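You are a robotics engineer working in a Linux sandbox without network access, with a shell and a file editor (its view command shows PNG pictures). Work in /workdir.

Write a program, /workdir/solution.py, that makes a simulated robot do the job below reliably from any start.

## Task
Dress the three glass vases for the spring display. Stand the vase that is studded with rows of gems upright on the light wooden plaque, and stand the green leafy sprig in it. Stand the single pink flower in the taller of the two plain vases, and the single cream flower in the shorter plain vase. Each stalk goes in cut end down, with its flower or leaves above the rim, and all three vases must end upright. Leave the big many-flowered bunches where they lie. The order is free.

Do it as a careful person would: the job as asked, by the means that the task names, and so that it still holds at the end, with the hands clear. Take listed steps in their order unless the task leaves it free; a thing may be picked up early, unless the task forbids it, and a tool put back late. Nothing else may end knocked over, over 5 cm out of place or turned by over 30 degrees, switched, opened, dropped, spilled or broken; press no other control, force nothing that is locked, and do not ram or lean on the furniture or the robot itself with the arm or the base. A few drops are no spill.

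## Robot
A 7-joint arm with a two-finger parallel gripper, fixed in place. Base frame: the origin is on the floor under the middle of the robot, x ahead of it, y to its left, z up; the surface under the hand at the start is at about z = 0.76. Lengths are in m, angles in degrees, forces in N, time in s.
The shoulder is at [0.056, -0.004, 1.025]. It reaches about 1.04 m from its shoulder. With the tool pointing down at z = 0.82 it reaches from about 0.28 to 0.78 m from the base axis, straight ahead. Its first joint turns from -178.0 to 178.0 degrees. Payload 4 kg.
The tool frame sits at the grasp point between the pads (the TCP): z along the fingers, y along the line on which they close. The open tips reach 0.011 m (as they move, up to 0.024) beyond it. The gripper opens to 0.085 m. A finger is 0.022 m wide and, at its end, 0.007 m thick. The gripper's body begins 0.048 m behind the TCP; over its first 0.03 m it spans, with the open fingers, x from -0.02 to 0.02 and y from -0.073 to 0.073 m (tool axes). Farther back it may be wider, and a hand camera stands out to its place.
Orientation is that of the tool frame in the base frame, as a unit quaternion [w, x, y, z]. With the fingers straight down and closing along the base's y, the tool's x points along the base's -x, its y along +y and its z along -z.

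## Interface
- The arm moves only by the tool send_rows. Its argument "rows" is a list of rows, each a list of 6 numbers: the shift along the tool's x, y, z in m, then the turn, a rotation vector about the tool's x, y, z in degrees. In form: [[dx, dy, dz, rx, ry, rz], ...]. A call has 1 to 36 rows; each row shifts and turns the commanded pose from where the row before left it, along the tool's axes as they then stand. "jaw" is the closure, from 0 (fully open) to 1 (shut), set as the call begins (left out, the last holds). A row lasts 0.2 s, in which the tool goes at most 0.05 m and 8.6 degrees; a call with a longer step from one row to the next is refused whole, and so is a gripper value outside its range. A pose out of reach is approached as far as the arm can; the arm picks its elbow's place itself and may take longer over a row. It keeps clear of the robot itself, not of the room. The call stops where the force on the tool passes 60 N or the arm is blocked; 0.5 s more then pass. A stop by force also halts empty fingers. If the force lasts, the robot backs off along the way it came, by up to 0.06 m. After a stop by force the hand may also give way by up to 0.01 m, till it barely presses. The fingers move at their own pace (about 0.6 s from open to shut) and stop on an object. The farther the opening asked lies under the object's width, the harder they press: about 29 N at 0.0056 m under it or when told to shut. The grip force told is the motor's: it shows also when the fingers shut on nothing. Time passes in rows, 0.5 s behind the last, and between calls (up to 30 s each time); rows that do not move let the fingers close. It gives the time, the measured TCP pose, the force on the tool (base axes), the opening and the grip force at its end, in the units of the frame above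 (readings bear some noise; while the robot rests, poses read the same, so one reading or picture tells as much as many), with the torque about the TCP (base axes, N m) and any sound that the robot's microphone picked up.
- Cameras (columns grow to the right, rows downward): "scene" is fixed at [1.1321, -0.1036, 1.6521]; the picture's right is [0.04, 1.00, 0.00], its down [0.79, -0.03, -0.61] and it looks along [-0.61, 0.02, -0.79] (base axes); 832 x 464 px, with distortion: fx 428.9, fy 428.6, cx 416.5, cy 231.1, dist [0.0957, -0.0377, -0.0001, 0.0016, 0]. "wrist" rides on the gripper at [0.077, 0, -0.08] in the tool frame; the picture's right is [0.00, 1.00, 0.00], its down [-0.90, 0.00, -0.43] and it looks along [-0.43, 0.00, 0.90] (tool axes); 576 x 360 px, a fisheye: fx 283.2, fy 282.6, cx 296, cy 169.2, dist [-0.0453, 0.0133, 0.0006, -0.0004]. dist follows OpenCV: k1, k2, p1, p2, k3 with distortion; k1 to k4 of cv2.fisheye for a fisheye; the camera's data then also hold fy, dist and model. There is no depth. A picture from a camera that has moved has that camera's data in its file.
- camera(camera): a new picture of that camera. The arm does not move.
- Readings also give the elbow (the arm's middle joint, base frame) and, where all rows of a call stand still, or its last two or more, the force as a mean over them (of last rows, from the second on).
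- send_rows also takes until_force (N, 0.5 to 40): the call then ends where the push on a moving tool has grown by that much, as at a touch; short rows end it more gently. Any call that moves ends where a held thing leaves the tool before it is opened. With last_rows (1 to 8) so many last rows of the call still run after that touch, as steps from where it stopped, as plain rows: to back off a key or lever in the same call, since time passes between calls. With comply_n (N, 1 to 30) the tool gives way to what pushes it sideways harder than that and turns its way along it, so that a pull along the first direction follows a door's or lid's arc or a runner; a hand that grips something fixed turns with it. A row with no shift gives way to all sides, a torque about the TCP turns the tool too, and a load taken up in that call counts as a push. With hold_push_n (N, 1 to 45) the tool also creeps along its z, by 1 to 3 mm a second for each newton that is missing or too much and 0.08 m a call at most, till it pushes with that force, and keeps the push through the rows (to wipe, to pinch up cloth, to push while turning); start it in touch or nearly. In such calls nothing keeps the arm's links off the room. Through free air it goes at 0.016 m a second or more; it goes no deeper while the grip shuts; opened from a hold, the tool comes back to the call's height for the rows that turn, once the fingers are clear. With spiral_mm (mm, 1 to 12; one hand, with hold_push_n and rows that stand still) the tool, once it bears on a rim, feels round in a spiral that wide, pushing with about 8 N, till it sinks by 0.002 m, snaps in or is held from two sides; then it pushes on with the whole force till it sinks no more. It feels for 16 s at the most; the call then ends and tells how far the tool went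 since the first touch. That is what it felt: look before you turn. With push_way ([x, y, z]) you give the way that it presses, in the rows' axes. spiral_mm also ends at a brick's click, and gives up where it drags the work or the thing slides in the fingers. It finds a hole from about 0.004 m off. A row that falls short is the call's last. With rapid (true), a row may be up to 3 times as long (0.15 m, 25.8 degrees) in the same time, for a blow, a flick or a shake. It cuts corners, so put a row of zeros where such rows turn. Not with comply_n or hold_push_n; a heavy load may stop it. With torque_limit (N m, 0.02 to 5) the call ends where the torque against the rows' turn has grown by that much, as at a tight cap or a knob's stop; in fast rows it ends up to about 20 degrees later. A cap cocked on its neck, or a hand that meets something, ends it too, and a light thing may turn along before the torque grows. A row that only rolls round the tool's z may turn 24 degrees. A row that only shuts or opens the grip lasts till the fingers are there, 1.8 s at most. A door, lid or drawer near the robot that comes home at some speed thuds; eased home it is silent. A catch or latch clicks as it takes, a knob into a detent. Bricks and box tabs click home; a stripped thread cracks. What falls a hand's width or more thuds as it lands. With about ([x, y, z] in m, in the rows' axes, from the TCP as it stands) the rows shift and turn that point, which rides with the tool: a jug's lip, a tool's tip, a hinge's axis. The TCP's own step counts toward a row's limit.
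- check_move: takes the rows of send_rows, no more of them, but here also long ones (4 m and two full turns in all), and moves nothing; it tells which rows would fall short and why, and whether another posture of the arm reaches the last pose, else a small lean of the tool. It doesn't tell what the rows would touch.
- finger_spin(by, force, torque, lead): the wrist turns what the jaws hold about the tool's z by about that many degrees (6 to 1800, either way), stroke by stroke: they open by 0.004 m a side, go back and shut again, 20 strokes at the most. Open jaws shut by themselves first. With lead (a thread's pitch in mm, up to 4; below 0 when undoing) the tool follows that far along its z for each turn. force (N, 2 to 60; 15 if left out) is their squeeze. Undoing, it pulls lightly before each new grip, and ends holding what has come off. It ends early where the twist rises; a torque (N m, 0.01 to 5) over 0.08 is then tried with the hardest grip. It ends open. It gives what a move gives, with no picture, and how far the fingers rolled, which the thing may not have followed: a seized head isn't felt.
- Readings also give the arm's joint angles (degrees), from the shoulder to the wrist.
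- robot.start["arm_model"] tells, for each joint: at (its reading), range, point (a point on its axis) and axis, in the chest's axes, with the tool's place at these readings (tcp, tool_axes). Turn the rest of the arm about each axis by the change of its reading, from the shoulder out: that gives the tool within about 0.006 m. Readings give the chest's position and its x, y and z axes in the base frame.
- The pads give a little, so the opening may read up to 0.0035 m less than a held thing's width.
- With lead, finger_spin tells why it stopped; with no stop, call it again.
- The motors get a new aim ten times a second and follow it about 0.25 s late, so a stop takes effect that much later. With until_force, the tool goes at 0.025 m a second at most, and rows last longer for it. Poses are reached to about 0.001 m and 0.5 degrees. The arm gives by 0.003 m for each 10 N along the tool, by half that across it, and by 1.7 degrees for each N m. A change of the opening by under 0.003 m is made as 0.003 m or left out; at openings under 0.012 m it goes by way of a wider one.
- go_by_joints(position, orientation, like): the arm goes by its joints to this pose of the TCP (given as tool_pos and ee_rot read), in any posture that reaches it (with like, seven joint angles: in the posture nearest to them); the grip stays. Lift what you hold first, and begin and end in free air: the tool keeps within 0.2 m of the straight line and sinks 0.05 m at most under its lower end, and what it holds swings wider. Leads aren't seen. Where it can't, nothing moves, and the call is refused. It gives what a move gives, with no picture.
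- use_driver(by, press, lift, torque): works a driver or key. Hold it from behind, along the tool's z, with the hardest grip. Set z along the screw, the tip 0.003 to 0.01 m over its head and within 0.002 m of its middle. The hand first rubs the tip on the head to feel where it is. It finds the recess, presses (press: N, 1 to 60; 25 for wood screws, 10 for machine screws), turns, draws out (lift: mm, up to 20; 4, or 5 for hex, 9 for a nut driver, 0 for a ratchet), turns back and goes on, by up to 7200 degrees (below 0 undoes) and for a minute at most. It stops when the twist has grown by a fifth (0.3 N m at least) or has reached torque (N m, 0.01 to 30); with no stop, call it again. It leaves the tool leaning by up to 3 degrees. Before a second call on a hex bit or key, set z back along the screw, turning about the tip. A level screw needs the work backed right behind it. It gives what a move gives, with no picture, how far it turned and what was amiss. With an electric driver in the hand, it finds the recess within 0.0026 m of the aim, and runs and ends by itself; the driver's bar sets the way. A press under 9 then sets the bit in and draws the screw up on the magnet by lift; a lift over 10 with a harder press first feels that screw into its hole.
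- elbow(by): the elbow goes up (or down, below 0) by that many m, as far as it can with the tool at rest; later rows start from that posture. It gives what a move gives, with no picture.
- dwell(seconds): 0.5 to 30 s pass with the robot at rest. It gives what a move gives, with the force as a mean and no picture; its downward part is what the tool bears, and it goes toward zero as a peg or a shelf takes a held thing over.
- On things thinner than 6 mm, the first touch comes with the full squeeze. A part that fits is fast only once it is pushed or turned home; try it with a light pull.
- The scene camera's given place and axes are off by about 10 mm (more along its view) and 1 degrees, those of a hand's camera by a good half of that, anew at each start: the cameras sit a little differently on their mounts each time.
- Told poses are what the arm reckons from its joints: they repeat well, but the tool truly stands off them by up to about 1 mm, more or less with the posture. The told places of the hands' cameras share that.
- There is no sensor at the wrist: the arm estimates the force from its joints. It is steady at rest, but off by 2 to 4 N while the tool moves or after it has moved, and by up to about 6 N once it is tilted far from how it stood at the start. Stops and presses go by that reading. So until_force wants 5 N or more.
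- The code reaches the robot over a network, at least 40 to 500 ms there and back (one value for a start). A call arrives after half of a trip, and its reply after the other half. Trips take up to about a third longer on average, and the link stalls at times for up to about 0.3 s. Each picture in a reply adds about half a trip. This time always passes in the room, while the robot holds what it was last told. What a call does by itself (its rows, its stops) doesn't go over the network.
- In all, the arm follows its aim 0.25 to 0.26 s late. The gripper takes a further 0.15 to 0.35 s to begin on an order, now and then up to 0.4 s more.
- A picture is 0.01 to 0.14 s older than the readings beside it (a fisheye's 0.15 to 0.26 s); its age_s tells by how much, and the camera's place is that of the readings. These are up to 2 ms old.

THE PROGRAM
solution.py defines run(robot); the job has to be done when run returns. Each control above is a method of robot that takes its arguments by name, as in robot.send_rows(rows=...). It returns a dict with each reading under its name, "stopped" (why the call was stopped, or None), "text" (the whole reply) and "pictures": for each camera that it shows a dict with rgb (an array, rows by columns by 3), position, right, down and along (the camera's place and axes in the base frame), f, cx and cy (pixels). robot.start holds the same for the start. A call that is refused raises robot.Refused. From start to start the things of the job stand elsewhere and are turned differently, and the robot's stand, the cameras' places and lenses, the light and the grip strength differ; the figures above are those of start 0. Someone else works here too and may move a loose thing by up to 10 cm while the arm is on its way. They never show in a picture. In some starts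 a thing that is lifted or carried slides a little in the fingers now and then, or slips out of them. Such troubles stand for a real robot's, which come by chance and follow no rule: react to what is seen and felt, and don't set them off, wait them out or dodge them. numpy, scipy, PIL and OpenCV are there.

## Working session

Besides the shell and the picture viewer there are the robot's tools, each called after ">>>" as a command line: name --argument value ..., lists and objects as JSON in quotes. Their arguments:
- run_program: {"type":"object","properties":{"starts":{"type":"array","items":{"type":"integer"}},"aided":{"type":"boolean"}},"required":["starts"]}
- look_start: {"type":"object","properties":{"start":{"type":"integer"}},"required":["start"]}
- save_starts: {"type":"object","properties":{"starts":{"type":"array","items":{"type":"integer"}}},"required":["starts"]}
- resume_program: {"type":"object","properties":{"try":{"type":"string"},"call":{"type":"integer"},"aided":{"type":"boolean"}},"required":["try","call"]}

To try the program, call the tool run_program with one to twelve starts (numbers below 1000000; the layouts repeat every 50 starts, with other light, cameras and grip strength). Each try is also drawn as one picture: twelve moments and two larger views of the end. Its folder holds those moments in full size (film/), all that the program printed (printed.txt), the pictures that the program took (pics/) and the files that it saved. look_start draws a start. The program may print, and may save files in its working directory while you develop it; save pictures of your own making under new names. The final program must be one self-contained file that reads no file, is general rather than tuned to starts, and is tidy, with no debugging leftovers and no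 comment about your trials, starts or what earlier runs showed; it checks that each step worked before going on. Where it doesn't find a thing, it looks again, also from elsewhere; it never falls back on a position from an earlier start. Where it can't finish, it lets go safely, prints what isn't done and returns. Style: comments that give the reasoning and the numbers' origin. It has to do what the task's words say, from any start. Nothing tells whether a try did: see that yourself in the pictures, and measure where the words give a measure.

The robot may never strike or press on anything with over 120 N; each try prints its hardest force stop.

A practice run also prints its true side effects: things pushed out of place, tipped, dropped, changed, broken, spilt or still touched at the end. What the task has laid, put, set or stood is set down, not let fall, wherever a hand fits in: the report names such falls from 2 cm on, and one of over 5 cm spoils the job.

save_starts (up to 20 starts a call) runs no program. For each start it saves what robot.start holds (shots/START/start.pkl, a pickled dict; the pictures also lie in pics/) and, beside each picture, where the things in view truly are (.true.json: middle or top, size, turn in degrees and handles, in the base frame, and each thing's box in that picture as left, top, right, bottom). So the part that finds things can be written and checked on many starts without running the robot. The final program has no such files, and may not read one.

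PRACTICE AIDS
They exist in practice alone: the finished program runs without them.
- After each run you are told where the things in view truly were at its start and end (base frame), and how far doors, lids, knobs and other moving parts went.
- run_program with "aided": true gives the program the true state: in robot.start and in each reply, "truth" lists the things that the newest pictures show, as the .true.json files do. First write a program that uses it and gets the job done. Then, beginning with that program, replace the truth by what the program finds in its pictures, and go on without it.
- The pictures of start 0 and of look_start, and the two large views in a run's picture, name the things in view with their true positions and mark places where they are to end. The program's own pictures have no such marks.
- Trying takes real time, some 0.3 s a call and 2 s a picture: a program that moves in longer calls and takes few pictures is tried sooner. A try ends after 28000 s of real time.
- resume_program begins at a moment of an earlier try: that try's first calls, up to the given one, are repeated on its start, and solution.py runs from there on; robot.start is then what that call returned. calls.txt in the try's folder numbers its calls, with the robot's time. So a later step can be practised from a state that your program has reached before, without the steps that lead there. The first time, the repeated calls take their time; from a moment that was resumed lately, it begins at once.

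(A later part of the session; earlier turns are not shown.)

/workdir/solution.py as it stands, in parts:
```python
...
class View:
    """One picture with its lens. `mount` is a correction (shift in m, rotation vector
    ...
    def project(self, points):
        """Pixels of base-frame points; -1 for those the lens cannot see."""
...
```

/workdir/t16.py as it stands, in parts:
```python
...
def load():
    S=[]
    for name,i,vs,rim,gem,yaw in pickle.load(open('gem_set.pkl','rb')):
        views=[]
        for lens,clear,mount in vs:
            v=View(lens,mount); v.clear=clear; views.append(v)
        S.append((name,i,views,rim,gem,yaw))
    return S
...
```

View /workdir/v/final_ends_a.png

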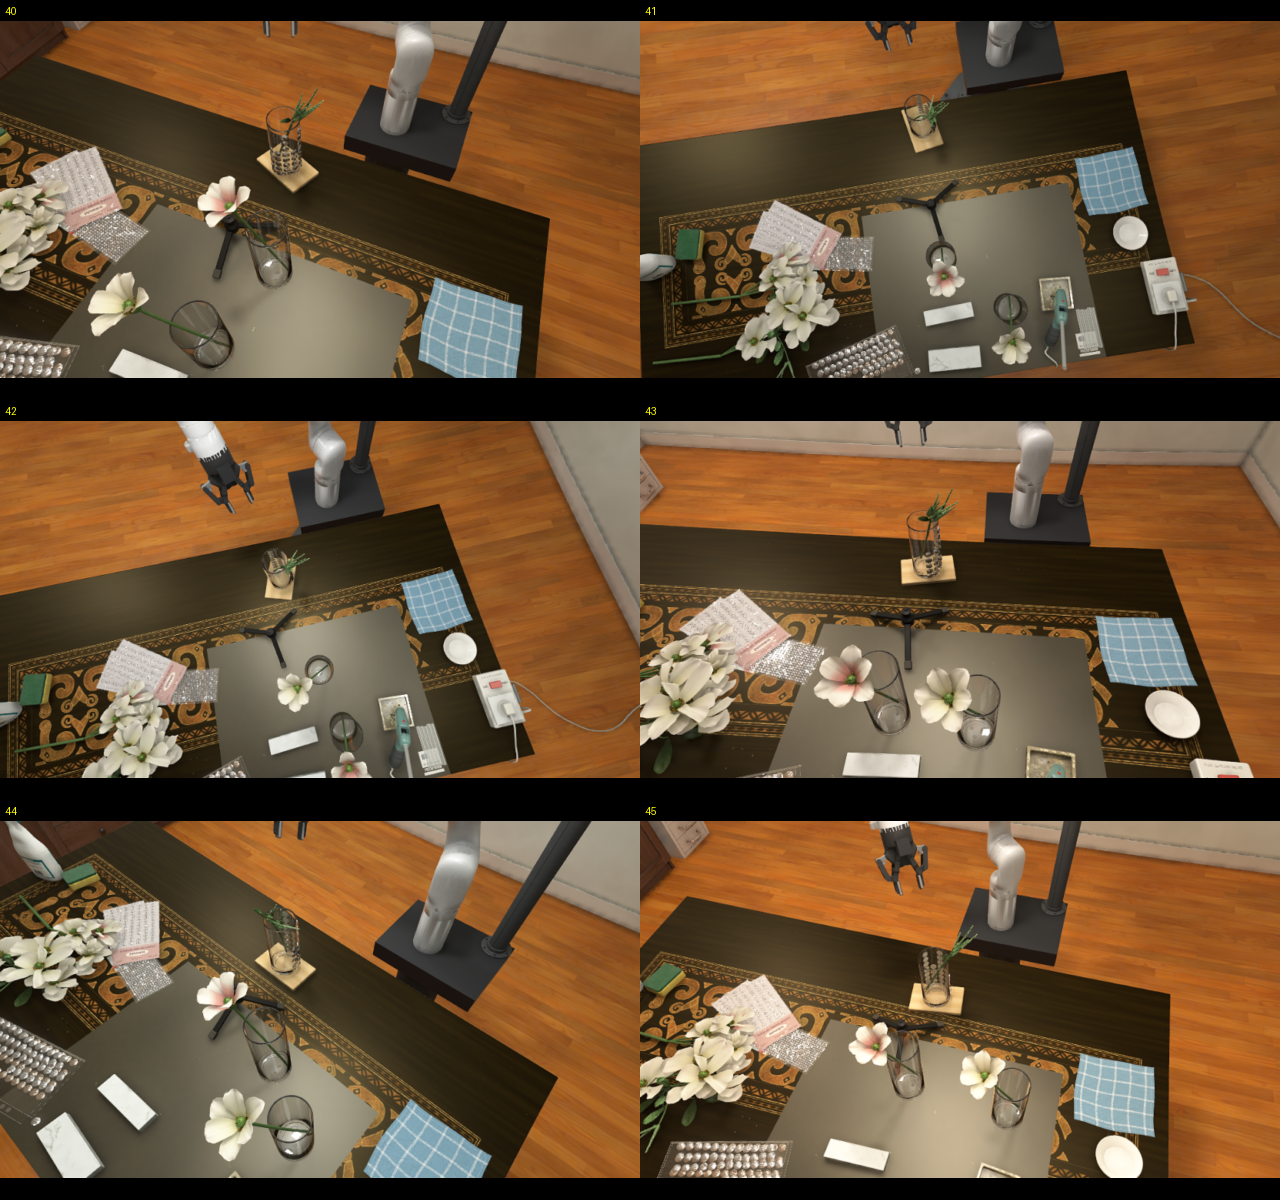

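View /workdir/v/final_ends_b.png

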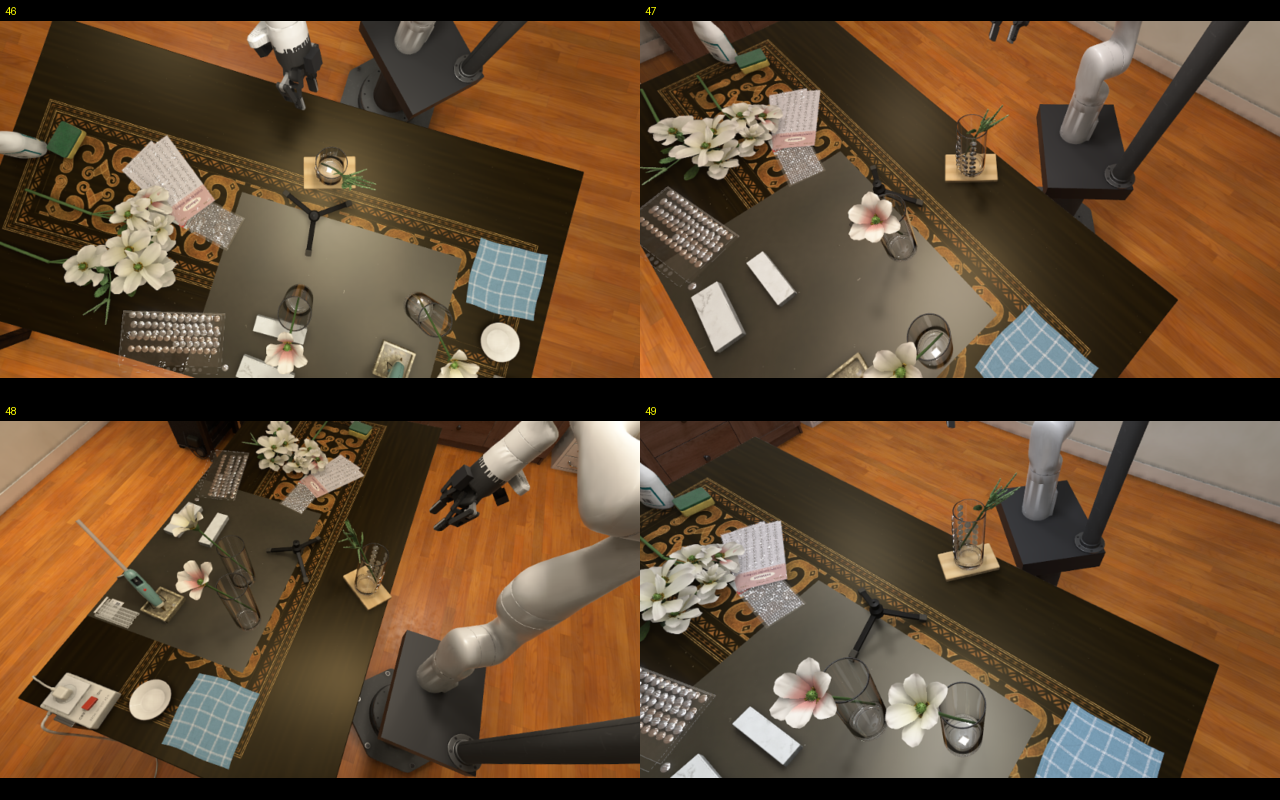

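>>> run_program --starts '[507,613,722,829,936,1042,1144,1247,1302,1418,1525,1638]' --aided false

```text
start 507: the program ran to its end; ended at 499 s after 251 calls; force stops 0; side effects: none; picture: runs/020_start507/film.png
truly, at the start (base frame, m): jewelled vase middle [0.224, 0.257, 0.852], turned -43.0 degrees; wooden plaque middle [0.372, 0.338, 0.767], turned -87.0 degrees; magnolia stem middle [0.24, 0.513, 0.781], turned 133.0 degrees; short vase top [0.598, 0.576, 0.777], turned 57.0 degrees; magnolia stem middle [0.713, 0.073, 0.787], turned -118.0 degrees; tall vase top [0.497, 0.716, 0.777], turned -32.0 degrees; green sprig middle [0.615, -0.12, 0.781], turned -45.0 degrees; gem vase top [0.224, 0.254, 0.776], turned -43.0 degrees; tripod leg middle [0.586, 0.292, 0.786], turned to -0.0 degrees (shut 0.0, open 62.0); table tripod middle [0.658, 0.282, 0.827], turned 53.0 degrees; medium vase middle [0.598, 0.576, 0.856], turned 57.0 degrees; tripod leg middle [0.685, 0.216, 0.786], turned to -0.0 degrees (shut 0.0, open 62.0)
truly, at the end (base frame, m): jewelled vase middle [0.375, 0.341, 0.866], turned -41.0 degrees; wooden plaque middle [0.372, 0.338, 0.767], turned -87.0 degrees; magnolia stem middle [0.622, 0.59, 0.929], turned 82.0 degrees; short vase top [0.598, 0.576, 0.777], turned 57.0 degrees; magnolia stem middle [0.496, 0.732, 0.934], turned -101.0 degrees; tall vase top [0.497, 0.716, 0.777], turned -32.0 degrees; green sprig middle [0.374, 0.375, 0.949], turned -33.0 degrees; tripod leg middle [0.586, 0.292, 0.786], turned to -0.0 degrees (shut 0.0, open 62.0); table tripod middle [0.658, 0.282, 0.827], turned 53.0 degrees; tripod leg middle [0.685, 0.216, 0.786], turned to -0.0 degrees (shut 0.0, open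 62.0)
truly, parts that move: tripod leg turns from 0 (shut) to 62 (open) degrees: -0 at the start, -0 to -0 on the way, -0 at the end; tripod leg turns from 0 (shut) to 62 (open) degrees: -0 at the start, -0 to -0 on the way, -0 at the end; tripod leg turns from 0 (shut) to 62 (open) degrees: -0 at the start, -0 to -0 on the way, -0 at the end; tripod leg turns from 0 (shut) to 62 (open) degrees: -0 at the start, -0 to -0 on the way, -0 at the end; wire stand turns from 0 (shut) to 100 (open) degrees: -0 at the start, -0 to -0 on the way, -0 at the end; loaded glue stick slides from 0 (shut) to 95 (open) mm: 0 at the start, 0 to 0 on the way, 0 at the end; glue gun trigger turns from 0 (shut) to 20 (open) degrees: -0 at the start, -0 to -0 on the way, -0 at the end
Done: all three vases are dressed.

start 613: the program ran to its end; ended at 529 s after 292 calls; force stops 0; side effects: none; picture: runs/020_start613/film.png
truly, at the start (base frame, m): jewelled vase middle [0.374, 0.196, 0.852], turned -20.0 degrees; wooden plaque middle [0.382, 0.472, 0.767], turned -39.0 degrees; magnolia stem middle [0.205, 0.619, 0.781], turned 134.0 degrees; short vase top [0.466, 0.747, 0.777], turned -96.0 degrees; magnolia stem middle [0.677, 0.179, 0.787], turned -118.0 degrees; tall vase top [0.503, 0.582, 0.777], turned -63.0 degrees; green sprig middle [0.58, -0.014, 0.781], turned -45.0 degrees; gem vase top [0.375, 0.194, 0.776], turned -20.0 degrees; tripod leg middle [0.65, 0.322, 0.786], turned to -0.0 degrees (shut 0.0, open 62.0); table tripod middle [0.622, 0.388, 0.827], turned 53.0 degrees; tripod leg middle [0.551, 0.398, 0.786], turned to -0.0 degrees (shut 0.0, open 62.0)
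truly, at the end (base frame, m): jewelled vase middle [0.38, 0.473, 0.866], turned -19.0 degrees; wooden plaque middle [0.382, 0.472, 0.767], turned -39.0 degrees; magnolia stem middle [0.487, 0.766, 0.928], turned 98.0 degrees; magnolia stem middle [0.517, 0.58, 0.934], turned 164.0 degrees; green sprig middle [0.346, 0.492, 0.945], turned -67.0 degrees; table tripod middle [0.622, 0.388, 0.827], turned 53.0 degrees; tripod leg middle [0.551, 0.398, 0.786], turned to -0.0 degrees (shut 0.0, open 62.0); tripod leg middle [0.65, 0.322, 0.786], turned to -0.0 degrees (shut 0.0, open 62.0); tall vase middle [0.503, 0.582, 0.873], turned -63.0 degrees; tripod leg middle [0.666, 0.445, 0.786], turned to -0.0 degrees (shut 0.0, open 62.0)
truly, parts that move: tripod leg turns from 0 (shut) to 62 (open) degrees: -0 at the start, -0 to -0 on the way, -0 at the end; tripod leg turns from 0 (shut) to 62 (open) degrees: -0 at the start, -0 to -0 on the way, -0 at the end; tripod leg turns from 0 (shut) to 62 (open) degrees: -0 at the start, -0 to -0 on the way, -0 at the end; tripod leg turns from 0 (shut) to 62 (open) degrees: -0 at the start, -0 to -0 on the way, -0 at the end
Setback: the sprig is no longer where it was.
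Done: all three vases are dressed.

start 722: the program ran to its end; ended at 551 s after 283 calls; force stops 0; side effects: none; picture: runs/020_start722/film.png
truly, at the start (base frame, m): jewelled vase middle [0.353, 0.044, 0.852], turned -27.0 degrees; wooden plaque middle [0.48, -0.028, 0.767], turned -88.0 degrees; magnolia stem middle [0.483, 0.193, 0.781], turned 88.0 degrees; magnolia stem middle [0.505, -0.453, 0.787], turned -163.0 degrees; green sprig middle [0.3, -0.52, 0.781], turned -90.0 degrees; tripod leg middle [0.571, -0.209, 0.786], turned to -0.0 degrees (shut 0.0, open 62.0); table tripod middle [0.614, -0.266, 0.827], turned 8.0 degrees; tall vase middle [0.737, -0.114, 0.873], turned -11.0 degrees; tripod leg middle [0.587, -0.332, 0.786], turned to -0.0 degrees (shut 0.0, open 62.0); tripod leg middle [0.686, -0.256, 0.786], turned to -0.0 degrees (shut 0.0, open 62.0)
truly, at the end (base frame, m): jewelled vase middle [0.48, -0.027, 0.866], turned -23.0 degrees; wooden plaque middle [0.48, -0.028, 0.767], turned -88.0 degrees; magnolia stem middle [0.89, -0.109, 0.928], turned 84.0 degrees; magnolia stem middle [0.743, -0.101, 0.934], turned -117.0 degrees; tall vase top [0.737, -0.114, 0.777], turned -11.0 degrees; green sprig middle [0.508, 0.012, 0.94], turned -141.0 degrees; tripod leg middle [0.571, -0.209, 0.786], turned to -0.0 degrees (shut 0.0, open 62.0); table tripod middle [0.614, -0.266, 0.827], turned 8.0 degrees; tripod leg middle [0.587, -0.332, 0.786], turned to -0.0 degrees (shut 0.0, open 62.0); tall vase middle [0.737, -0.114, 0.873], turned -11.0 degrees
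truly, parts that move: tripod leg turns from 0 (shut) to 62 (open) degrees: -0 at the start, -0 to -0 on the way, -0 at the end; tripod leg turns from 0 (shut) to 62 (open) degrees: -0 at the start, -0 to -0 on the way, -0 at the end; tripod leg turns from 0 (shut) to 62 (open) degrees: -0 at the start, -0 to -0 on the way, -0 at the end; tripod leg turns from 0 (shut) to 62 (open) degrees: -0 at the start, -0 to -0 on the way, -0 at the end; loaded glue stick slides from 0 (shut) to 95 (open) mm: 0 at the start, 0 to 0 on the way, 0 at the end; wire stand turns from 0 (shut) to 100 (open) degrees: -0 at the start, -0 to -0 on the way, -0 at the end; outlet switch turns from -12 (shut) to 12 (open) degrees: 12 at the start, 12 to 12 on the way, 12 at the end; glue gun trigger turns from 0 (shut) to 20 (open) degrees: -0 at the start, -0 to -0 on the way, -0 at the end
Setback: the tall vase is no longer where it was.
Setback: the tall vase is no longer where it was.
Done: all three vases are dressed.

start 829: the program ran to its end; ended at 571 s after 250 calls; force stops 0; side effects: none; picture: runs/020_start829/film.png
truly, at the start (base frame, m): jewelled vase middle [0.26, 0.241, 0.852], turned -46.0 degrees; wooden plaque middle [0.444, 0.246, 0.767], turned -141.0 degrees; magnolia stem middle [0.205, 0.548, 0.781], turned 133.0 degrees; magnolia stem middle [0.678, 0.108, 0.787], turned -118.0 degrees; green sprig middle [0.58, -0.085, 0.781], turned -45.0 degrees; tall vase middle [0.47, 0.538, 0.873], turned -141.0 degrees; tripod leg middle [0.551, 0.327, 0.786], turned to -0.0 degrees (shut 0.0, open 62.0); table tripod middle [0.622, 0.317, 0.827], turned 53.0 degrees
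truly, at the end (base frame, m): jewelled vase middle [0.444, 0.25, 0.866], turned -48.0 degrees; wooden plaque middle [0.444, 0.246, 0.767], turned -141.0 degrees; magnolia stem middle [0.64, 0.611, 0.928], turned 108.0 degrees; short vase top [0.629, 0.585, 0.777], turned -99.0 degrees; magnolia stem middle [0.457, 0.547, 0.934], turned -61.0 degrees; tall vase top [0.47, 0.538, 0.777], turned -141.0 degrees; green sprig middle [0.42, 0.29, 0.94], turned -83.0 degrees; table tripod middle [0.622, 0.317, 0.827], turned 53.0 degrees; tripod leg middle [0.551, 0.327, 0.786], turned to -0.0 degrees (shut 0.0, open 62.0); tripod leg middle [0.65, 0.251, 0.786], turned to -0.0 degrees (shut 0.0, open 62.0)
truly, parts that move: tripod leg turns from 0 (shut) to 62 (open) degrees: -0 at the start, -0 to -0 on the way, -0 at the end; tripod leg turns from 0 (shut) to 62 (open) degrees: -0 at the start, -0 to -0 on the way, -0 at the end; tripod leg turns from 0 (shut) to 62 (open) degrees: -0 at the start, -0 to -0 on the way, -0 at the end; tripod leg turns from 0 (shut) to 62 (open) degrees: -0 at the start, -0 to -0 on the way, -0 at the end; loaded glue stick slides from 0 (shut) to 95 (open) mm: 0 at the start, 0 to 0 on the way, 0 at the end
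Done: all three vases are dressed.

start 936: the program ran to its end; ended at 534 s after 287 calls; force stops 0; side effects: none; picture: runs/020_start936/film.png
truly, at the start (base frame, m): jewelled vase middle [0.526, 0.223, 0.852], turned -94.0 degrees; wooden plaque middle [0.378, 0.118, 0.767], turned 144.0 degrees; magnolia stem middle [0.205, 0.548, 0.781], turned 134.0 degrees; short vase top [0.494, 0.646, 0.777], turned -62.0 degrees; magnolia stem middle [0.677, 0.108, 0.787], turned -118.0 degrees; tall vase top [0.59, 0.49, 0.777], turned 48.0 degrees; green sprig middle [0.58, -0.085, 0.781], turned -45.0 degrees; table tripod middle [0.622, 0.318, 0.827], turned 53.0 degrees; tripod leg middle [0.65, 0.251, 0.786], turned to -0.0 degrees (shut 0.0, open 62.0); tripod leg middle [0.551, 0.327, 0.786], turned to -0.0 degrees (shut 0.0, open 62.0)
truly, at the end (base frame, m): jewelled vase middle [0.382, 0.12, 0.866], turned -94.0 degrees; wooden plaque middle [0.378, 0.118, 0.767], turned 144.0 degrees; magnolia stem middle [0.512, 0.668, 0.929], turned 94.0 degrees; short vase top [0.494, 0.646, 0.777], turned -62.0 degrees; magnolia stem middle [0.6, 0.5, 0.934], turned -149.0 degrees; tall vase top [0.59, 0.49, 0.777], turned 48.0 degrees; green sprig middle [0.345, 0.148, 0.942], turned -74.0 degrees
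truly, parts that move: tripod leg turns from 0 (shut) to 62 (open) degrees: -0 at the start, -0 to -0 on the way, -0 at the end; tripod leg turns from 0 (shut) to 62 (open) degrees: -0 at the start, -0 to -0 on the way, -0 at the end; tripod leg turns from 0 (shut) to 62 (open) degrees: -0 at the start, -0 to -0 on the way, -0 at the end; tripod leg turns from 0 (shut) to 62 (open) degrees: -0 at the start, -0 to -0 on the way, -0 at the end
Setback: the sprig is no longer where it was.
Done: all three vases are dressed.

start 1042: the program ran to its end; ended at 534 s after 282 calls; force stops 0; side effects: none; picture: runs/020_start1042/film.png
truly, at the start (base frame, m): jewelled vase middle [0.414, -0.053, 0.852], turned 16.0 degrees; wooden plaque middle [0.363, -0.247, 0.767], turned 161.0 degrees; magnolia stem middle [0.433, 0.143, 0.781], turned 88.0 degrees; short vase top [0.726, -0.185, 0.777], turned 128.0 degrees; magnolia stem middle [0.455, -0.503, 0.787], turned -163.0 degrees; green sprig middle [0.25, -0.57, 0.781], turned -90.0 degrees; gem vase top [0.416, -0.054, 0.776], turned 16.0 degrees; table tripod middle [0.564, -0.316, 0.827], turned 8.0 degrees; tripod leg middle [0.521, -0.259, 0.786], turned to -0.0 degrees (shut 0.0, open 62.0); tripod leg middle [0.537, -0.382, 0.786], turned to -0.0 degrees (shut 0.0, open 62.0); tripod leg middle [0.636, -0.306, 0.786], turned to -0.0 degrees (shut 0.0, open 62.0)
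truly, at the end (base frame, m): jewelled vase middle [0.36, -0.246, 0.866], turned 12.0 degrees; wooden plaque middle [0.363, -0.247, 0.767], turned 161.0 degrees; magnolia stem middle [0.74, -0.209, 0.929], turned -12.0 degrees; short vase top [0.726, -0.185, 0.777], turned 128.0 degrees; magnolia stem middle [0.92, -0.157, 0.934], turned 150.0 degrees; green sprig middle [0.391, -0.207, 0.94], turned -147.0 degrees; tripod leg middle [0.521, -0.259, 0.786], turned to -0.0 degrees (shut 0.0, open 62.0); table tripod middle [0.564, -0.316, 0.827], turned 8.0 degrees
truly, parts that move: tripod leg turns from 0 (shut) to 62 (open) degrees: -0 at the start, -0 to -0 on the way, -0 at the end; tripod leg turns from 0 (shut) to 62 (open) degrees: -0 at the start, -0 to -0 on the way, -0 at the end; tripod leg turns from 0 (shut) to 62 (open) degrees: -0 at the start, -0 to -0 on the way, -0 at the end; tripod leg turns from 0 (shut) to 62 (open) degrees: -0 at the start, -0 to -0 on the way, -0 at the end; loaded glue stick slides from 0 (shut) to 95 (open) mm: 0 at the start, 0 to 0 on the way, 0 at the end; glue gun trigger turns from 0 (shut) to 20 (open) degrees: -0 at the start, -0 to -0 on the way, -0 at the end; wire stand turns from 0 (shut) to 100 (open) degrees: -0 at the start, -0 to -0 on the way, -0 at the end; outlet switch turns from -12 (shut) to 12 (open) degrees: 12 at the start, 12 to 12 on the way, 12 at the end
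Done: all three vases are dressed.

start 1144: the program ran to its end; ended at 521 s after 267 calls; force stops 0; side effects: none; picture: runs/020_start1144/film.png
truly, at the start (base frame, m): jewelled vase middle [0.337, -0.104, 0.852], turned 32.0 degrees; wooden plaque middle [0.434, -0.267, 0.767], turned 89.0 degrees; magnolia stem middle [0.483, 0.193, 0.781], turned 88.0 degrees; short vase top [0.778, 0.089, 0.777], turned -27.0 degrees; magnolia stem middle [0.505, -0.453, 0.787], turned -163.0 degrees; green sprig middle [0.3, -0.52, 0.781], turned -90.0 degrees; table tripod middle [0.614, -0.266, 0.827], turned 8.0 degrees; tripod leg middle [0.571, -0.209, 0.786], turned to -0.0 degrees (shut 0.0, open 62.0); tripod leg middle [0.587, -0.332, 0.786], turned to -0.0 degrees (shut 0.0, open 62.0); tripod leg middle [0.686, -0.256, 0.786], turned to -0.0 degrees (shut 0.0, open 62.0); tall vase middle [0.684, -0.067, 0.873], turned -76.0 degrees
truly, at the end (base frame, m): jewelled vase middle [0.433, -0.269, 0.866], turned 34.0 degrees; wooden plaque middle [0.434, -0.267, 0.767], turned 89.0 degrees; magnolia stem middle [0.806, 0.085, 0.929], turned 36.0 degrees; short vase top [0.778, 0.089, 0.777], turned -27.0 degrees; magnolia stem middle [0.696, -0.075, 0.934], turned 136.0 degrees; green sprig middle [0.46, -0.237, 0.946], turned -170.0 degrees; table tripod middle [0.614, -0.266, 0.827], turned 8.0 degrees; tripod leg middle [0.571, -0.209, 0.786], turned to -0.0 degrees (shut 0.0, open 62.0); tripod leg middle [0.587, -0.332, 0.786], turned to -0.0 degrees (shut 0.0, open 62.0)
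truly, parts that move: tripod leg turns from 0 (shut) to 62 (open) degrees: -0 at the start, -0 to -0 on the way, -0 at the end; tripod leg turns from 0 (shut) to 62 (open) degrees: -0 at the start, -0 to -0 on the way, -0 at the end; tripod leg turns from 0 (shut) to 62 (open) degrees: -0 at the start, -0 to -0 on the way, -0 at the end; tripod leg turns from 0 (shut) to 62 (open) degrees: -0 at the start, -0 to -0 on the way, -0 at the end; loaded glue stick slides from 0 (shut) to 95 (open) mm: 0 at the start, 0 to 0 on the way, 0 at the end
Done: all three vases are dressed.

start 1247: the program ran to its end; ended at 536 s after 291 calls; force stops 0; side effects: none; picture: runs/020_start1247/film.png
truly, at the start (base frame, m): jewelled vase middle [0.282, 0.294, 0.852], turned -82.0 degrees; wooden plaque middle [0.399, 0.166, 0.767], turned 3.0 degrees; magnolia stem middle [0.24, 0.513, 0.781], turned 133.0 degrees; magnolia stem middle [0.713, 0.073, 0.787], turned -118.0 degrees; tall vase top [0.583, 0.435, 0.777], turned -40.0 degrees; green sprig middle [0.615, -0.12, 0.781], turned -45.0 degrees; polishing cloth middle [0.243, 0.715, 0.761], its own corners [[0.1, 0.708, 0.761], [0.245, 0.574, 0.761], [0.38, 0.719, 0.761], [0.235, 0.853, 0.761]], 100% lying open
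truly, at the end (base frame, m): jewelled vase middle [0.403, 0.171, 0.866], turned -81.0 degrees; wooden plaque middle [0.399, 0.166, 0.767], turned 3.0 degrees; magnolia stem middle [0.474, 0.714, 0.929], turned 142.0 degrees; short vase top [0.473, 0.686, 0.777], turned -97.0 degrees; magnolia stem middle [0.578, 0.45, 0.934], turned -93.0 degrees; tall vase top [0.583, 0.435, 0.777], turned -40.0 degrees; green sprig middle [0.425, 0.192, 0.951], turned -78.0 degrees
truly, parts that move: tripod leg turns from 0 (shut) to 62 (open) degrees: -0 at the start, -0 to -0 on the way, -0 at the end; loaded glue stick slides from 0 (shut) to 95 (open) mm: 0 at the start, 0 to 0 on the way, 0 at the end; tripod leg turns from 0 (shut) to 62 (open) degrees: -0 at the start, -0 to -0 on the way, -0 at the end; tripod leg turns from 0 (shut) to 62 (open) degrees: -0 at the start, -0 to -0 on the way, -0 at the end; tripod leg turns from 0 (shut) to 62 (open) degrees: -0 at the start, -0 to -0 on the way, -0 at the end; wire stand turns from 0 (shut) to 100 (open) degrees: -0 at the start, -0 to -0 on the way, -0 at the end
Setback: the sprig slipped out of the fingers.
Done: all three vases are dressed.

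start 1302: the program ran to its end; ended at 480 s after 258 calls; force stops 0; side effects: none; picture: runs/020_start1302/film.png
truly, at the start (base frame, m): jewelled vase middle [0.228, 0.364, 0.852], turned -173.0 degrees; wooden plaque middle [0.507, 0.19, 0.767], turned -56.0 degrees; magnolia stem middle [0.205, 0.548, 0.781], turned 134.0 degrees; short vase top [0.467, 0.694, 0.777], turned 0.0 degrees; magnolia stem middle [0.677, 0.108, 0.787], turned -118.0 degrees; green sprig middle [0.58, -0.085, 0.781], turned -45.0 degrees; tall vase middle [0.481, 0.516, 0.873], turned 86.0 degrees
truly, at the end (base frame, m): jewelled vase middle [0.51, 0.192, 0.866], turned -173.0 degrees; wooden plaque middle [0.507, 0.19, 0.767], turned -56.0 degrees; magnolia stem middle [0.49, 0.71, 0.929], turned 83.0 degrees; magnolia stem middle [0.494, 0.525, 0.934], turned -167.0 degrees; green sprig middle [0.504, 0.242, 0.941], turned -110.0 degrees; tripod leg middle [0.65, 0.251, 0.786], turned to -0.0 degrees (shut 0.0, open 62.0); table tripod middle [0.622, 0.318, 0.827], turned 53.0 degrees; tripod leg middle [0.551, 0.327, 0.786], turned to -0.0 degrees (shut 0.0, open 62.0)
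truly, parts that move: tripod leg turns from 0 (shut) to 62 (open) degrees: -0 at the start, -0 to -0 on the way, -0 at the end; tripod leg turns from 0 (shut) to 62 (open) degrees: -0 at the start, -0 to -0 on the way, -0 at the end; tripod leg turns from 0 (shut) to 62 (open) degrees: -0 at the start, -0 to -0 on the way, -0 at the end; tripod leg turns from 0 (shut) to 62 (open) degrees: -0 at the start, -0 to -0 on the way, -0 at the end; wire stand turns from 0 (shut) to 100 (open) degrees: -0 at the start, -0 to -0 on the way, -0 at the end; loaded glue stick slides from 0 (shut) to 95 (open) mm: 0 at the start, 0 to 0 on the way, 0 at the end
Done: all three vases are dressed.

start 1418: the program ran to its end; ended at 507 s after 262 calls; force stops 0; side effects: none; picture: runs/020_start1418/film.png
truly, at the start (base frame, m): jewelled vase middle [0.311, 0.294, 0.852], turned -85.0 degrees; wooden plaque middle [0.441, 0.17, 0.767], turned -62.0 degrees; magnolia stem middle [0.24, 0.513, 0.781], turned 134.0 degrees; magnolia stem middle [0.713, 0.073, 0.787], turned -118.0 degrees; green sprig middle [0.615, -0.12, 0.781], turned -45.0 degrees; gem vase top [0.309, 0.292, 0.776], turned -85.0 degrees; tripod leg middle [0.586, 0.292, 0.786], turned to -0.0 degrees (shut 0.0, open 62.0); table tripod middle [0.658, 0.282, 0.827], turned 53.0 degrees; tall vase middle [0.531, 0.582, 0.873], turned -148.0 degrees; tripod leg middle [0.685, 0.216, 0.786], turned to -0.0 degrees (shut 0.0, open 62.0)
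truly, at the end (base frame, m): jewelled vase middle [0.443, 0.17, 0.866], turned -87.0 degrees; wooden plaque middle [0.441, 0.17, 0.767], turned -62.0 degrees; magnolia stem middle [0.766, 0.494, 0.928], turned 81.0 degrees; short vase top [0.742, 0.478, 0.777], turned 33.0 degrees; magnolia stem middle [0.541, 0.593, 0.934], turned -146.0 degrees; tall vase top [0.531, 0.582, 0.777], turned -148.0 degrees; green sprig middle [0.412, 0.201, 0.945], turned -93.0 degrees; table tripod middle [0.658, 0.282, 0.827], turned 53.0 degrees; tripod leg middle [0.586, 0.292, 0.786], turned to -0.0 degrees (shut 0.0, open 62.0); tripod leg middle [0.685, 0.216, 0.786], turned to -0.0 degrees (shut 0.0, open 62.0)
truly, parts that move: tripod leg turns from 0 (shut) to 62 (open) degrees: -0 at the start, -0 to -0 on the way, -0 at the end; tripod leg turns from 0 (shut) to 62 (open) degrees: -0 at the start, -0 to -0 on the way, -0 at the end; tripod leg turns from 0 (shut) to 62 (open) degrees: -0 at the start, -0 to -0 on the way, -0 at the end; tripod leg turns from 0 (shut) to 62 (open) degrees: -0 at the start, -0 to -0 on the way, -0 at the end; loaded glue stick slides from 0 (shut) to 95 (open) mm: 0 at the start, 0 to 0 on the way, 0 at the end
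Done: all three vases are dressed.

start 1525: the program ran to its end; ended at 481 s after 262 calls; force stops 0; side effects: none; picture: runs/020_start1525/film.png
truly, at the start (base frame, m): jewelled vase middle [0.313, 0.029, 0.852], turned 116.0 degrees; wooden plaque middle [0.475, -0.167, 0.767], turned -116.0 degrees; magnolia stem middle [0.483, 0.293, 0.781], turned 88.0 degrees; magnolia stem middle [0.505, -0.353, 0.787], turned -163.0 degrees; tall vase top [0.783, -0.157, 0.777], turned -10.0 degrees; green sprig middle [0.3, -0.42, 0.781], turned -90.0 degrees; table tripod middle [0.614, -0.166, 0.827], turned 8.0 degrees; tripod leg middle [0.571, -0.109, 0.786], turned to -0.0 degrees (shut 0.0, open 62.0); tripod leg middle [0.587, -0.232, 0.786], turned to -0.0 degrees (shut 0.0, open 62.0); tripod leg middle [0.686, -0.156, 0.786], turned to -0.0 degrees (shut 0.0, open 62.0); tall vase middle [0.783, -0.157, 0.873], turned -10.0 degrees
truly, at the end (base frame, m): jewelled vase middle [0.477, -0.169, 0.866], turned 120.0 degrees; wooden plaque middle [0.475, -0.167, 0.767], turned -116.0 degrees; magnolia stem middle [0.851, 0.19, 0.929], turned 116.0 degrees; short vase top [0.836, 0.167, 0.777], turned 178.0 degrees; magnolia stem middle [0.794, -0.147, 0.934], turned -135.0 degrees; tall vase top [0.783, -0.157, 0.777], turned -10.0 degrees; green sprig middle [0.52, -0.138, 0.939], turned -149.0 degrees; tripod leg middle [0.587, -0.232, 0.786], turned to -0.0 degrees (shut 0.0, open 62.0); table tripod middle [0.614, -0.166, 0.827], turned 8.0 degrees; tripod leg middle [0.571, -0.109, 0.786], turned to -0.0 degrees (shut 0.0, open 62.0)
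truly, parts that move: tripod leg turns from 0 (shut) to 62 (open) degrees: -0 at the start, -0 to -0 on the way, -0 at the end; tripod leg turns from 0 (shut) to 62 (open) degrees: -0 at the start, -0 to -0 on the way, -0 at the end; tripod leg turns from 0 (shut) to 62 (open) degrees: -0 at the start, -0 to -0 on the way, -0 at the end; tripod leg turns from 0 (shut) to 62 (open) degrees: -0 at the start, -0 to -0 on the way, -0 at the end; loaded glue stick slides from 0 (shut) to 95 (open) mm: 0 at the start, 0 to 0 on the way, 0 at the end; glue gun trigger turns from 0 (shut) to 20 (open) degrees: -0 at the start, -0 to -0 on the way, -0 at the end; outlet switch turns from -12 (shut) to 12 (open) degrees: 12 at the start, 12 to 12 on the way, 12 at the end; wire stand turns from 0 (shut) to 100 (open) degrees: -0 at the start, -0 to -0 on the way, -0 at the end
Done: all three vases are dressed.

start 1638: the program ran to its end; ended at 523 s after 253 calls; force stops 0; side effects: none; picture: runs/020_start1638/film.png
truly, at the start (base frame, m): jewelled vase middle [0.387, 0.364, 0.852], turned 171.0 degrees; wooden plaque middle [0.517, 0.23, 0.767], turned 147.0 degrees; magnolia stem middle [0.205, 0.548, 0.781], turned 133.0 degrees; short vase top [0.5, 0.718, 0.777], turned 87.0 degrees; magnolia stem middle [0.677, 0.108, 0.787], turned -118.0 degrees; green sprig middle [0.726, -0.208, 0.781], turned -53.0 degrees; tripod leg middle [0.551, 0.327, 0.786], turned to -0.0 degrees (shut 0.0, open 62.0); table tripod middle [0.622, 0.318, 0.827], turned 53.0 degrees; tripod leg middle [0.65, 0.251, 0.786], turned to -0.0 degrees (shut 0.0, open 62.0); tripod leg middle [0.666, 0.375, 0.786], turned to -0.0 degrees (shut 0.0, open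 62.0)
truly, at the end (base frame, m): jewelled vase middle [0.518, 0.228, 0.866], turned 174.0 degrees; wooden plaque middle [0.517, 0.23, 0.767], turned 147.0 degrees; magnolia stem middle [0.519, 0.738, 0.928], turned 94.0 degrees; short vase top [0.5, 0.718, 0.777], turned 87.0 degrees; magnolia stem middle [0.705, 0.527, 0.934], turned -136.0 degrees; green sprig middle [0.552, 0.22, 0.947], turned 125.0 degrees
truly, parts that move: tripod leg turns from 0 (shut) to 62 (open) degrees: -0 at the start, -0 to -0 on the way, -0 at the end; tripod leg turns from 0 (shut) to 62 (open) degrees: -0 at the start, -0 to -0 on the way, -0 at the end; tripod leg turns from 0 (shut) to 62 (open) degrees: -0 at the start, -0 to -0 on the way, -0 at the end; tripod leg turns from 0 (shut) to 62 (open) degrees: -0 at the start, -0 to -0 on the way, -0 at the end; loaded glue stick slides from 0 (shut) to 95 (open) mm: 0 at the start, 0 to 0 on the way, 0 at the end; wire stand turns from 0 (shut) to 100 (open) degrees: -0 at the start, -0 to -0 on the way, -0 at the end
Done: all three vases are dressed.
```

```bash
cd /workdir && python3 -c "
from PIL import Image, ImageDraw
import glob
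ss=[507,613,722,829,936,1042,1144,1247,1302,1418,1525,1638]
M=Image.new('RGB',(1536,290*4))
for k,s in enumerate(ss):
    im=Image.open(sorted(glob.glob(f'runs/020_start{s}/film/*'))[-1]).convert('RGB').crop((0,20,640,380)).resize((512,288))
    ImageDraw.Draw(im).text((5,5),str(s),fill=(255,255,0))
    M.paste(im,(512*(k%3),290*(k//3)))
M.save('v/final_ends_c.png')
"; ls runs/020_start722/pics | grep scene.png | tr '\n' ' '
```

```text
000_scene.png 002_scene.png 035_scene.png 097_scene.png 102_scene.png 105_scene.png 113_scene.png 124_scene.png 132_scene.png 142_scene.png 157_scene.png 160_scene.png 174_scene.png 181_scene.png 190_scene.png 203_scene.png 206_scene.png 209_scene.png 212_scene.png 215_scene.png 218_scene.png 233_scene.png 242_scene.png 249_scene.png 264_scene.png 267_scene.png 286_scene.png 296_scene.png 304_scene.png 314_scene.png 
```

View /workdir/v/final_ends_c.png

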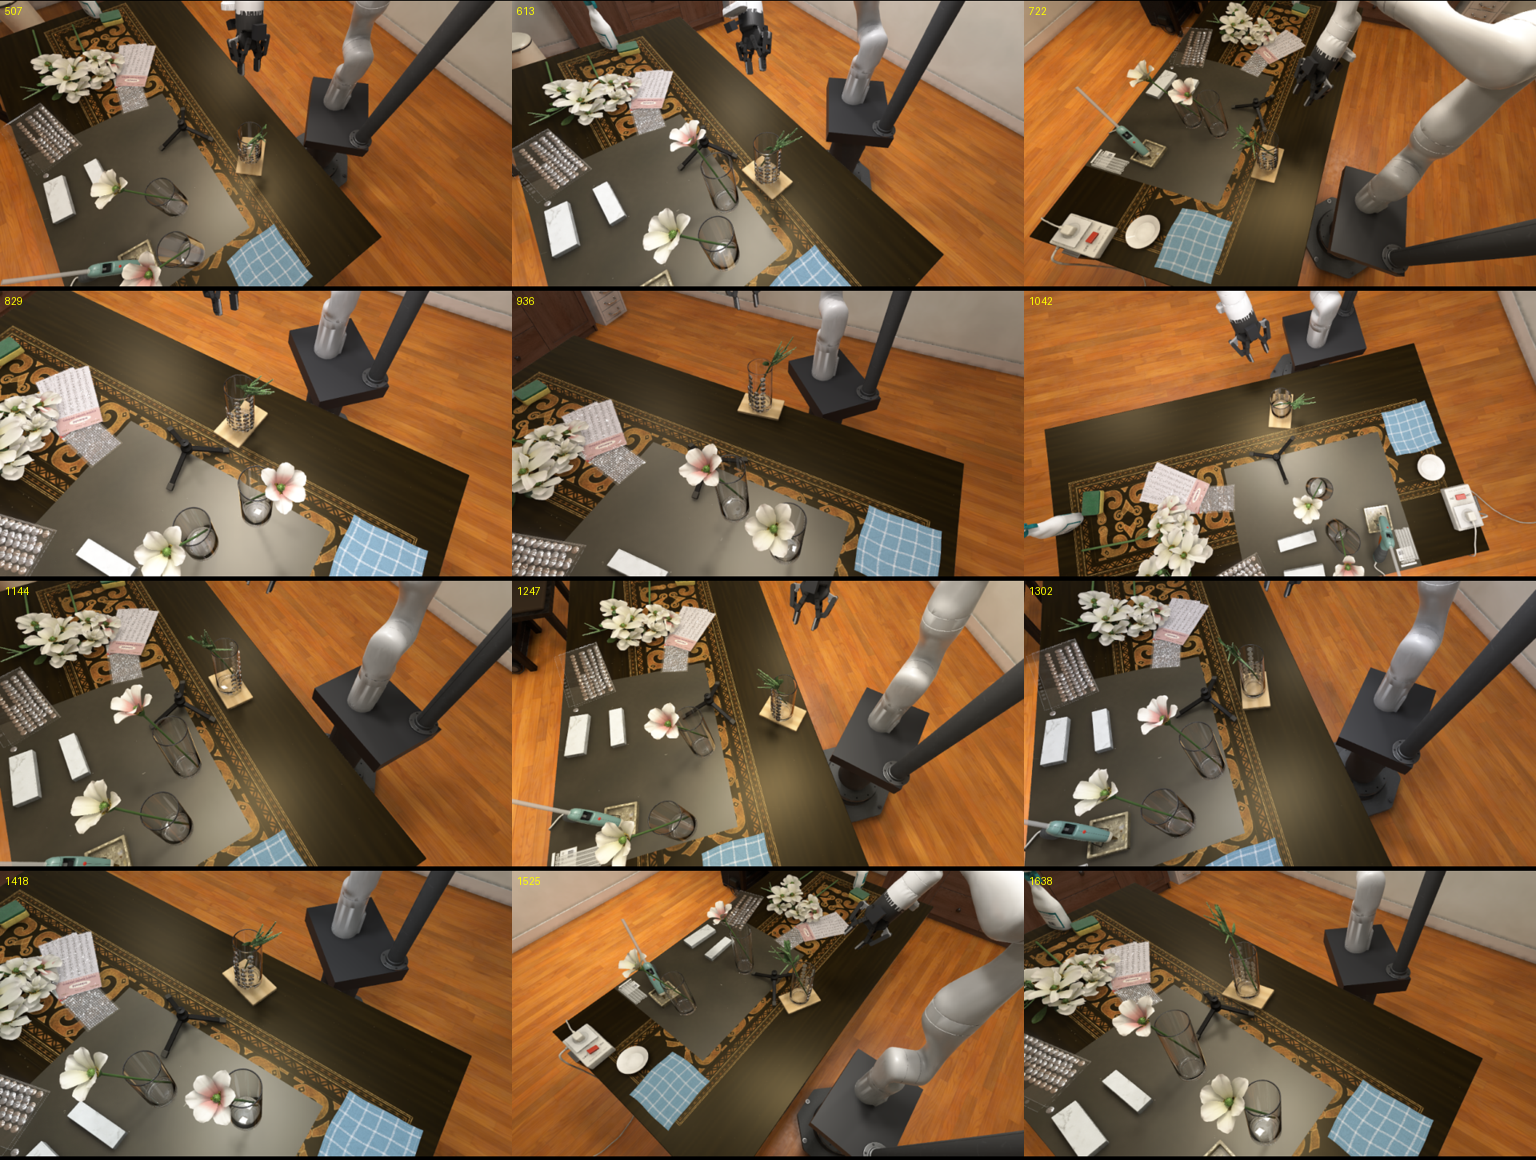

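```bash
cd /workdir && python3 -c "
from PIL import Image, ImageDraw
import json, numpy as np
import solution as S
ns=['181','190','203','206','209','212','215','218']
M=Image.new('RGB',(4*360,2*360))
for k,n in enumerate(ns):
    im=Image.open(f'runs/020_start722/pics/{n}_scene.png').convert('RGB')
    d=json.load(open(f'runs/020_start722/pics/{n}_scene.json'))
    if k==0: print(d.keys())
    d['rgb']=np.array(im)
    d.setdefault('f', d.get('fx'))
    v=S.View(d,np.zeros(6))
    u,w=v.project(np.array([0.737,-0.114,0.986]))
    c=im.crop((int(u)-60,int(w)-60,int(u)+60,int(w)+60)).resize((360,360),Image.LANCZOS)
    ImageDraw.Draw(c).text((5,5),n,fill=(255,255,0))
    M.paste(c,(360*(k%4),360*(k//4)))
M.save('v/alarm722.png')
"
```

```text
dict_keys(['position', 'right', 'down', 'along', 'f', 'cx', 'cy', 'fy', 'dist', 'model', 'age_s'])
```

View /workdir/v/alarm722.png

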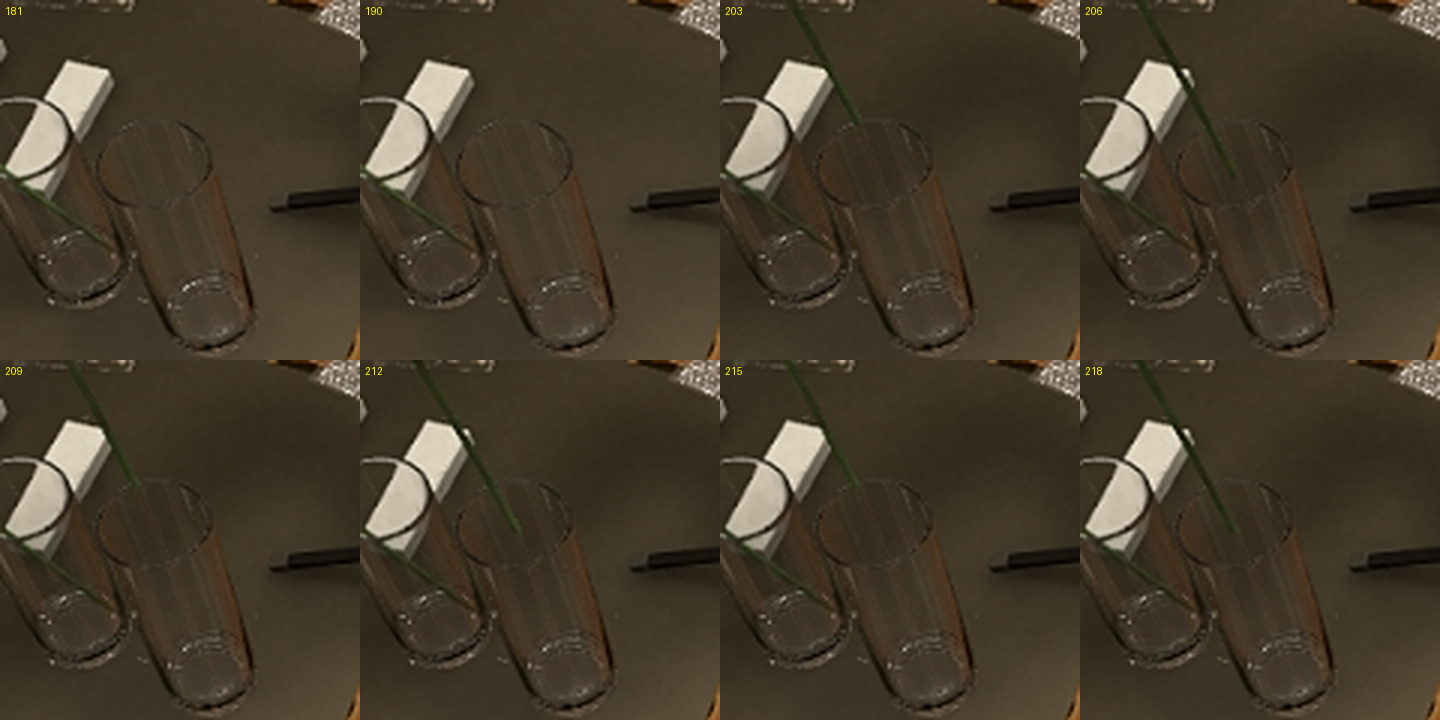

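```bash
cd /workdir && cmp solution.py runs/020_start1638/solution.py && cmp solution.py runs/019_start40/solution.py && echo "same file as tested"; grep -c "slipped" runs/019_*/printed.txt runs/020_*/printed.txt | grep -v ":0"; cat runs/019_*/printed.txt runs/020_*/printed.txt | sort | uniq -c
```

```text
same file as tested
runs/019_start40/printed.txt:1
runs/019_start42/printed.txt:2
runs/019_start44/printed.txt:1
runs/019_start47/printed.txt:1
runs/020_start1247/printed.txt:1
     22 Done: all three vases are dressed.
      6 Setback: the sprig is no longer where it was.
      6 Setback: the sprig slipped out of the fingers.
      2 Setback: the tall vase is no longer where it was.
```

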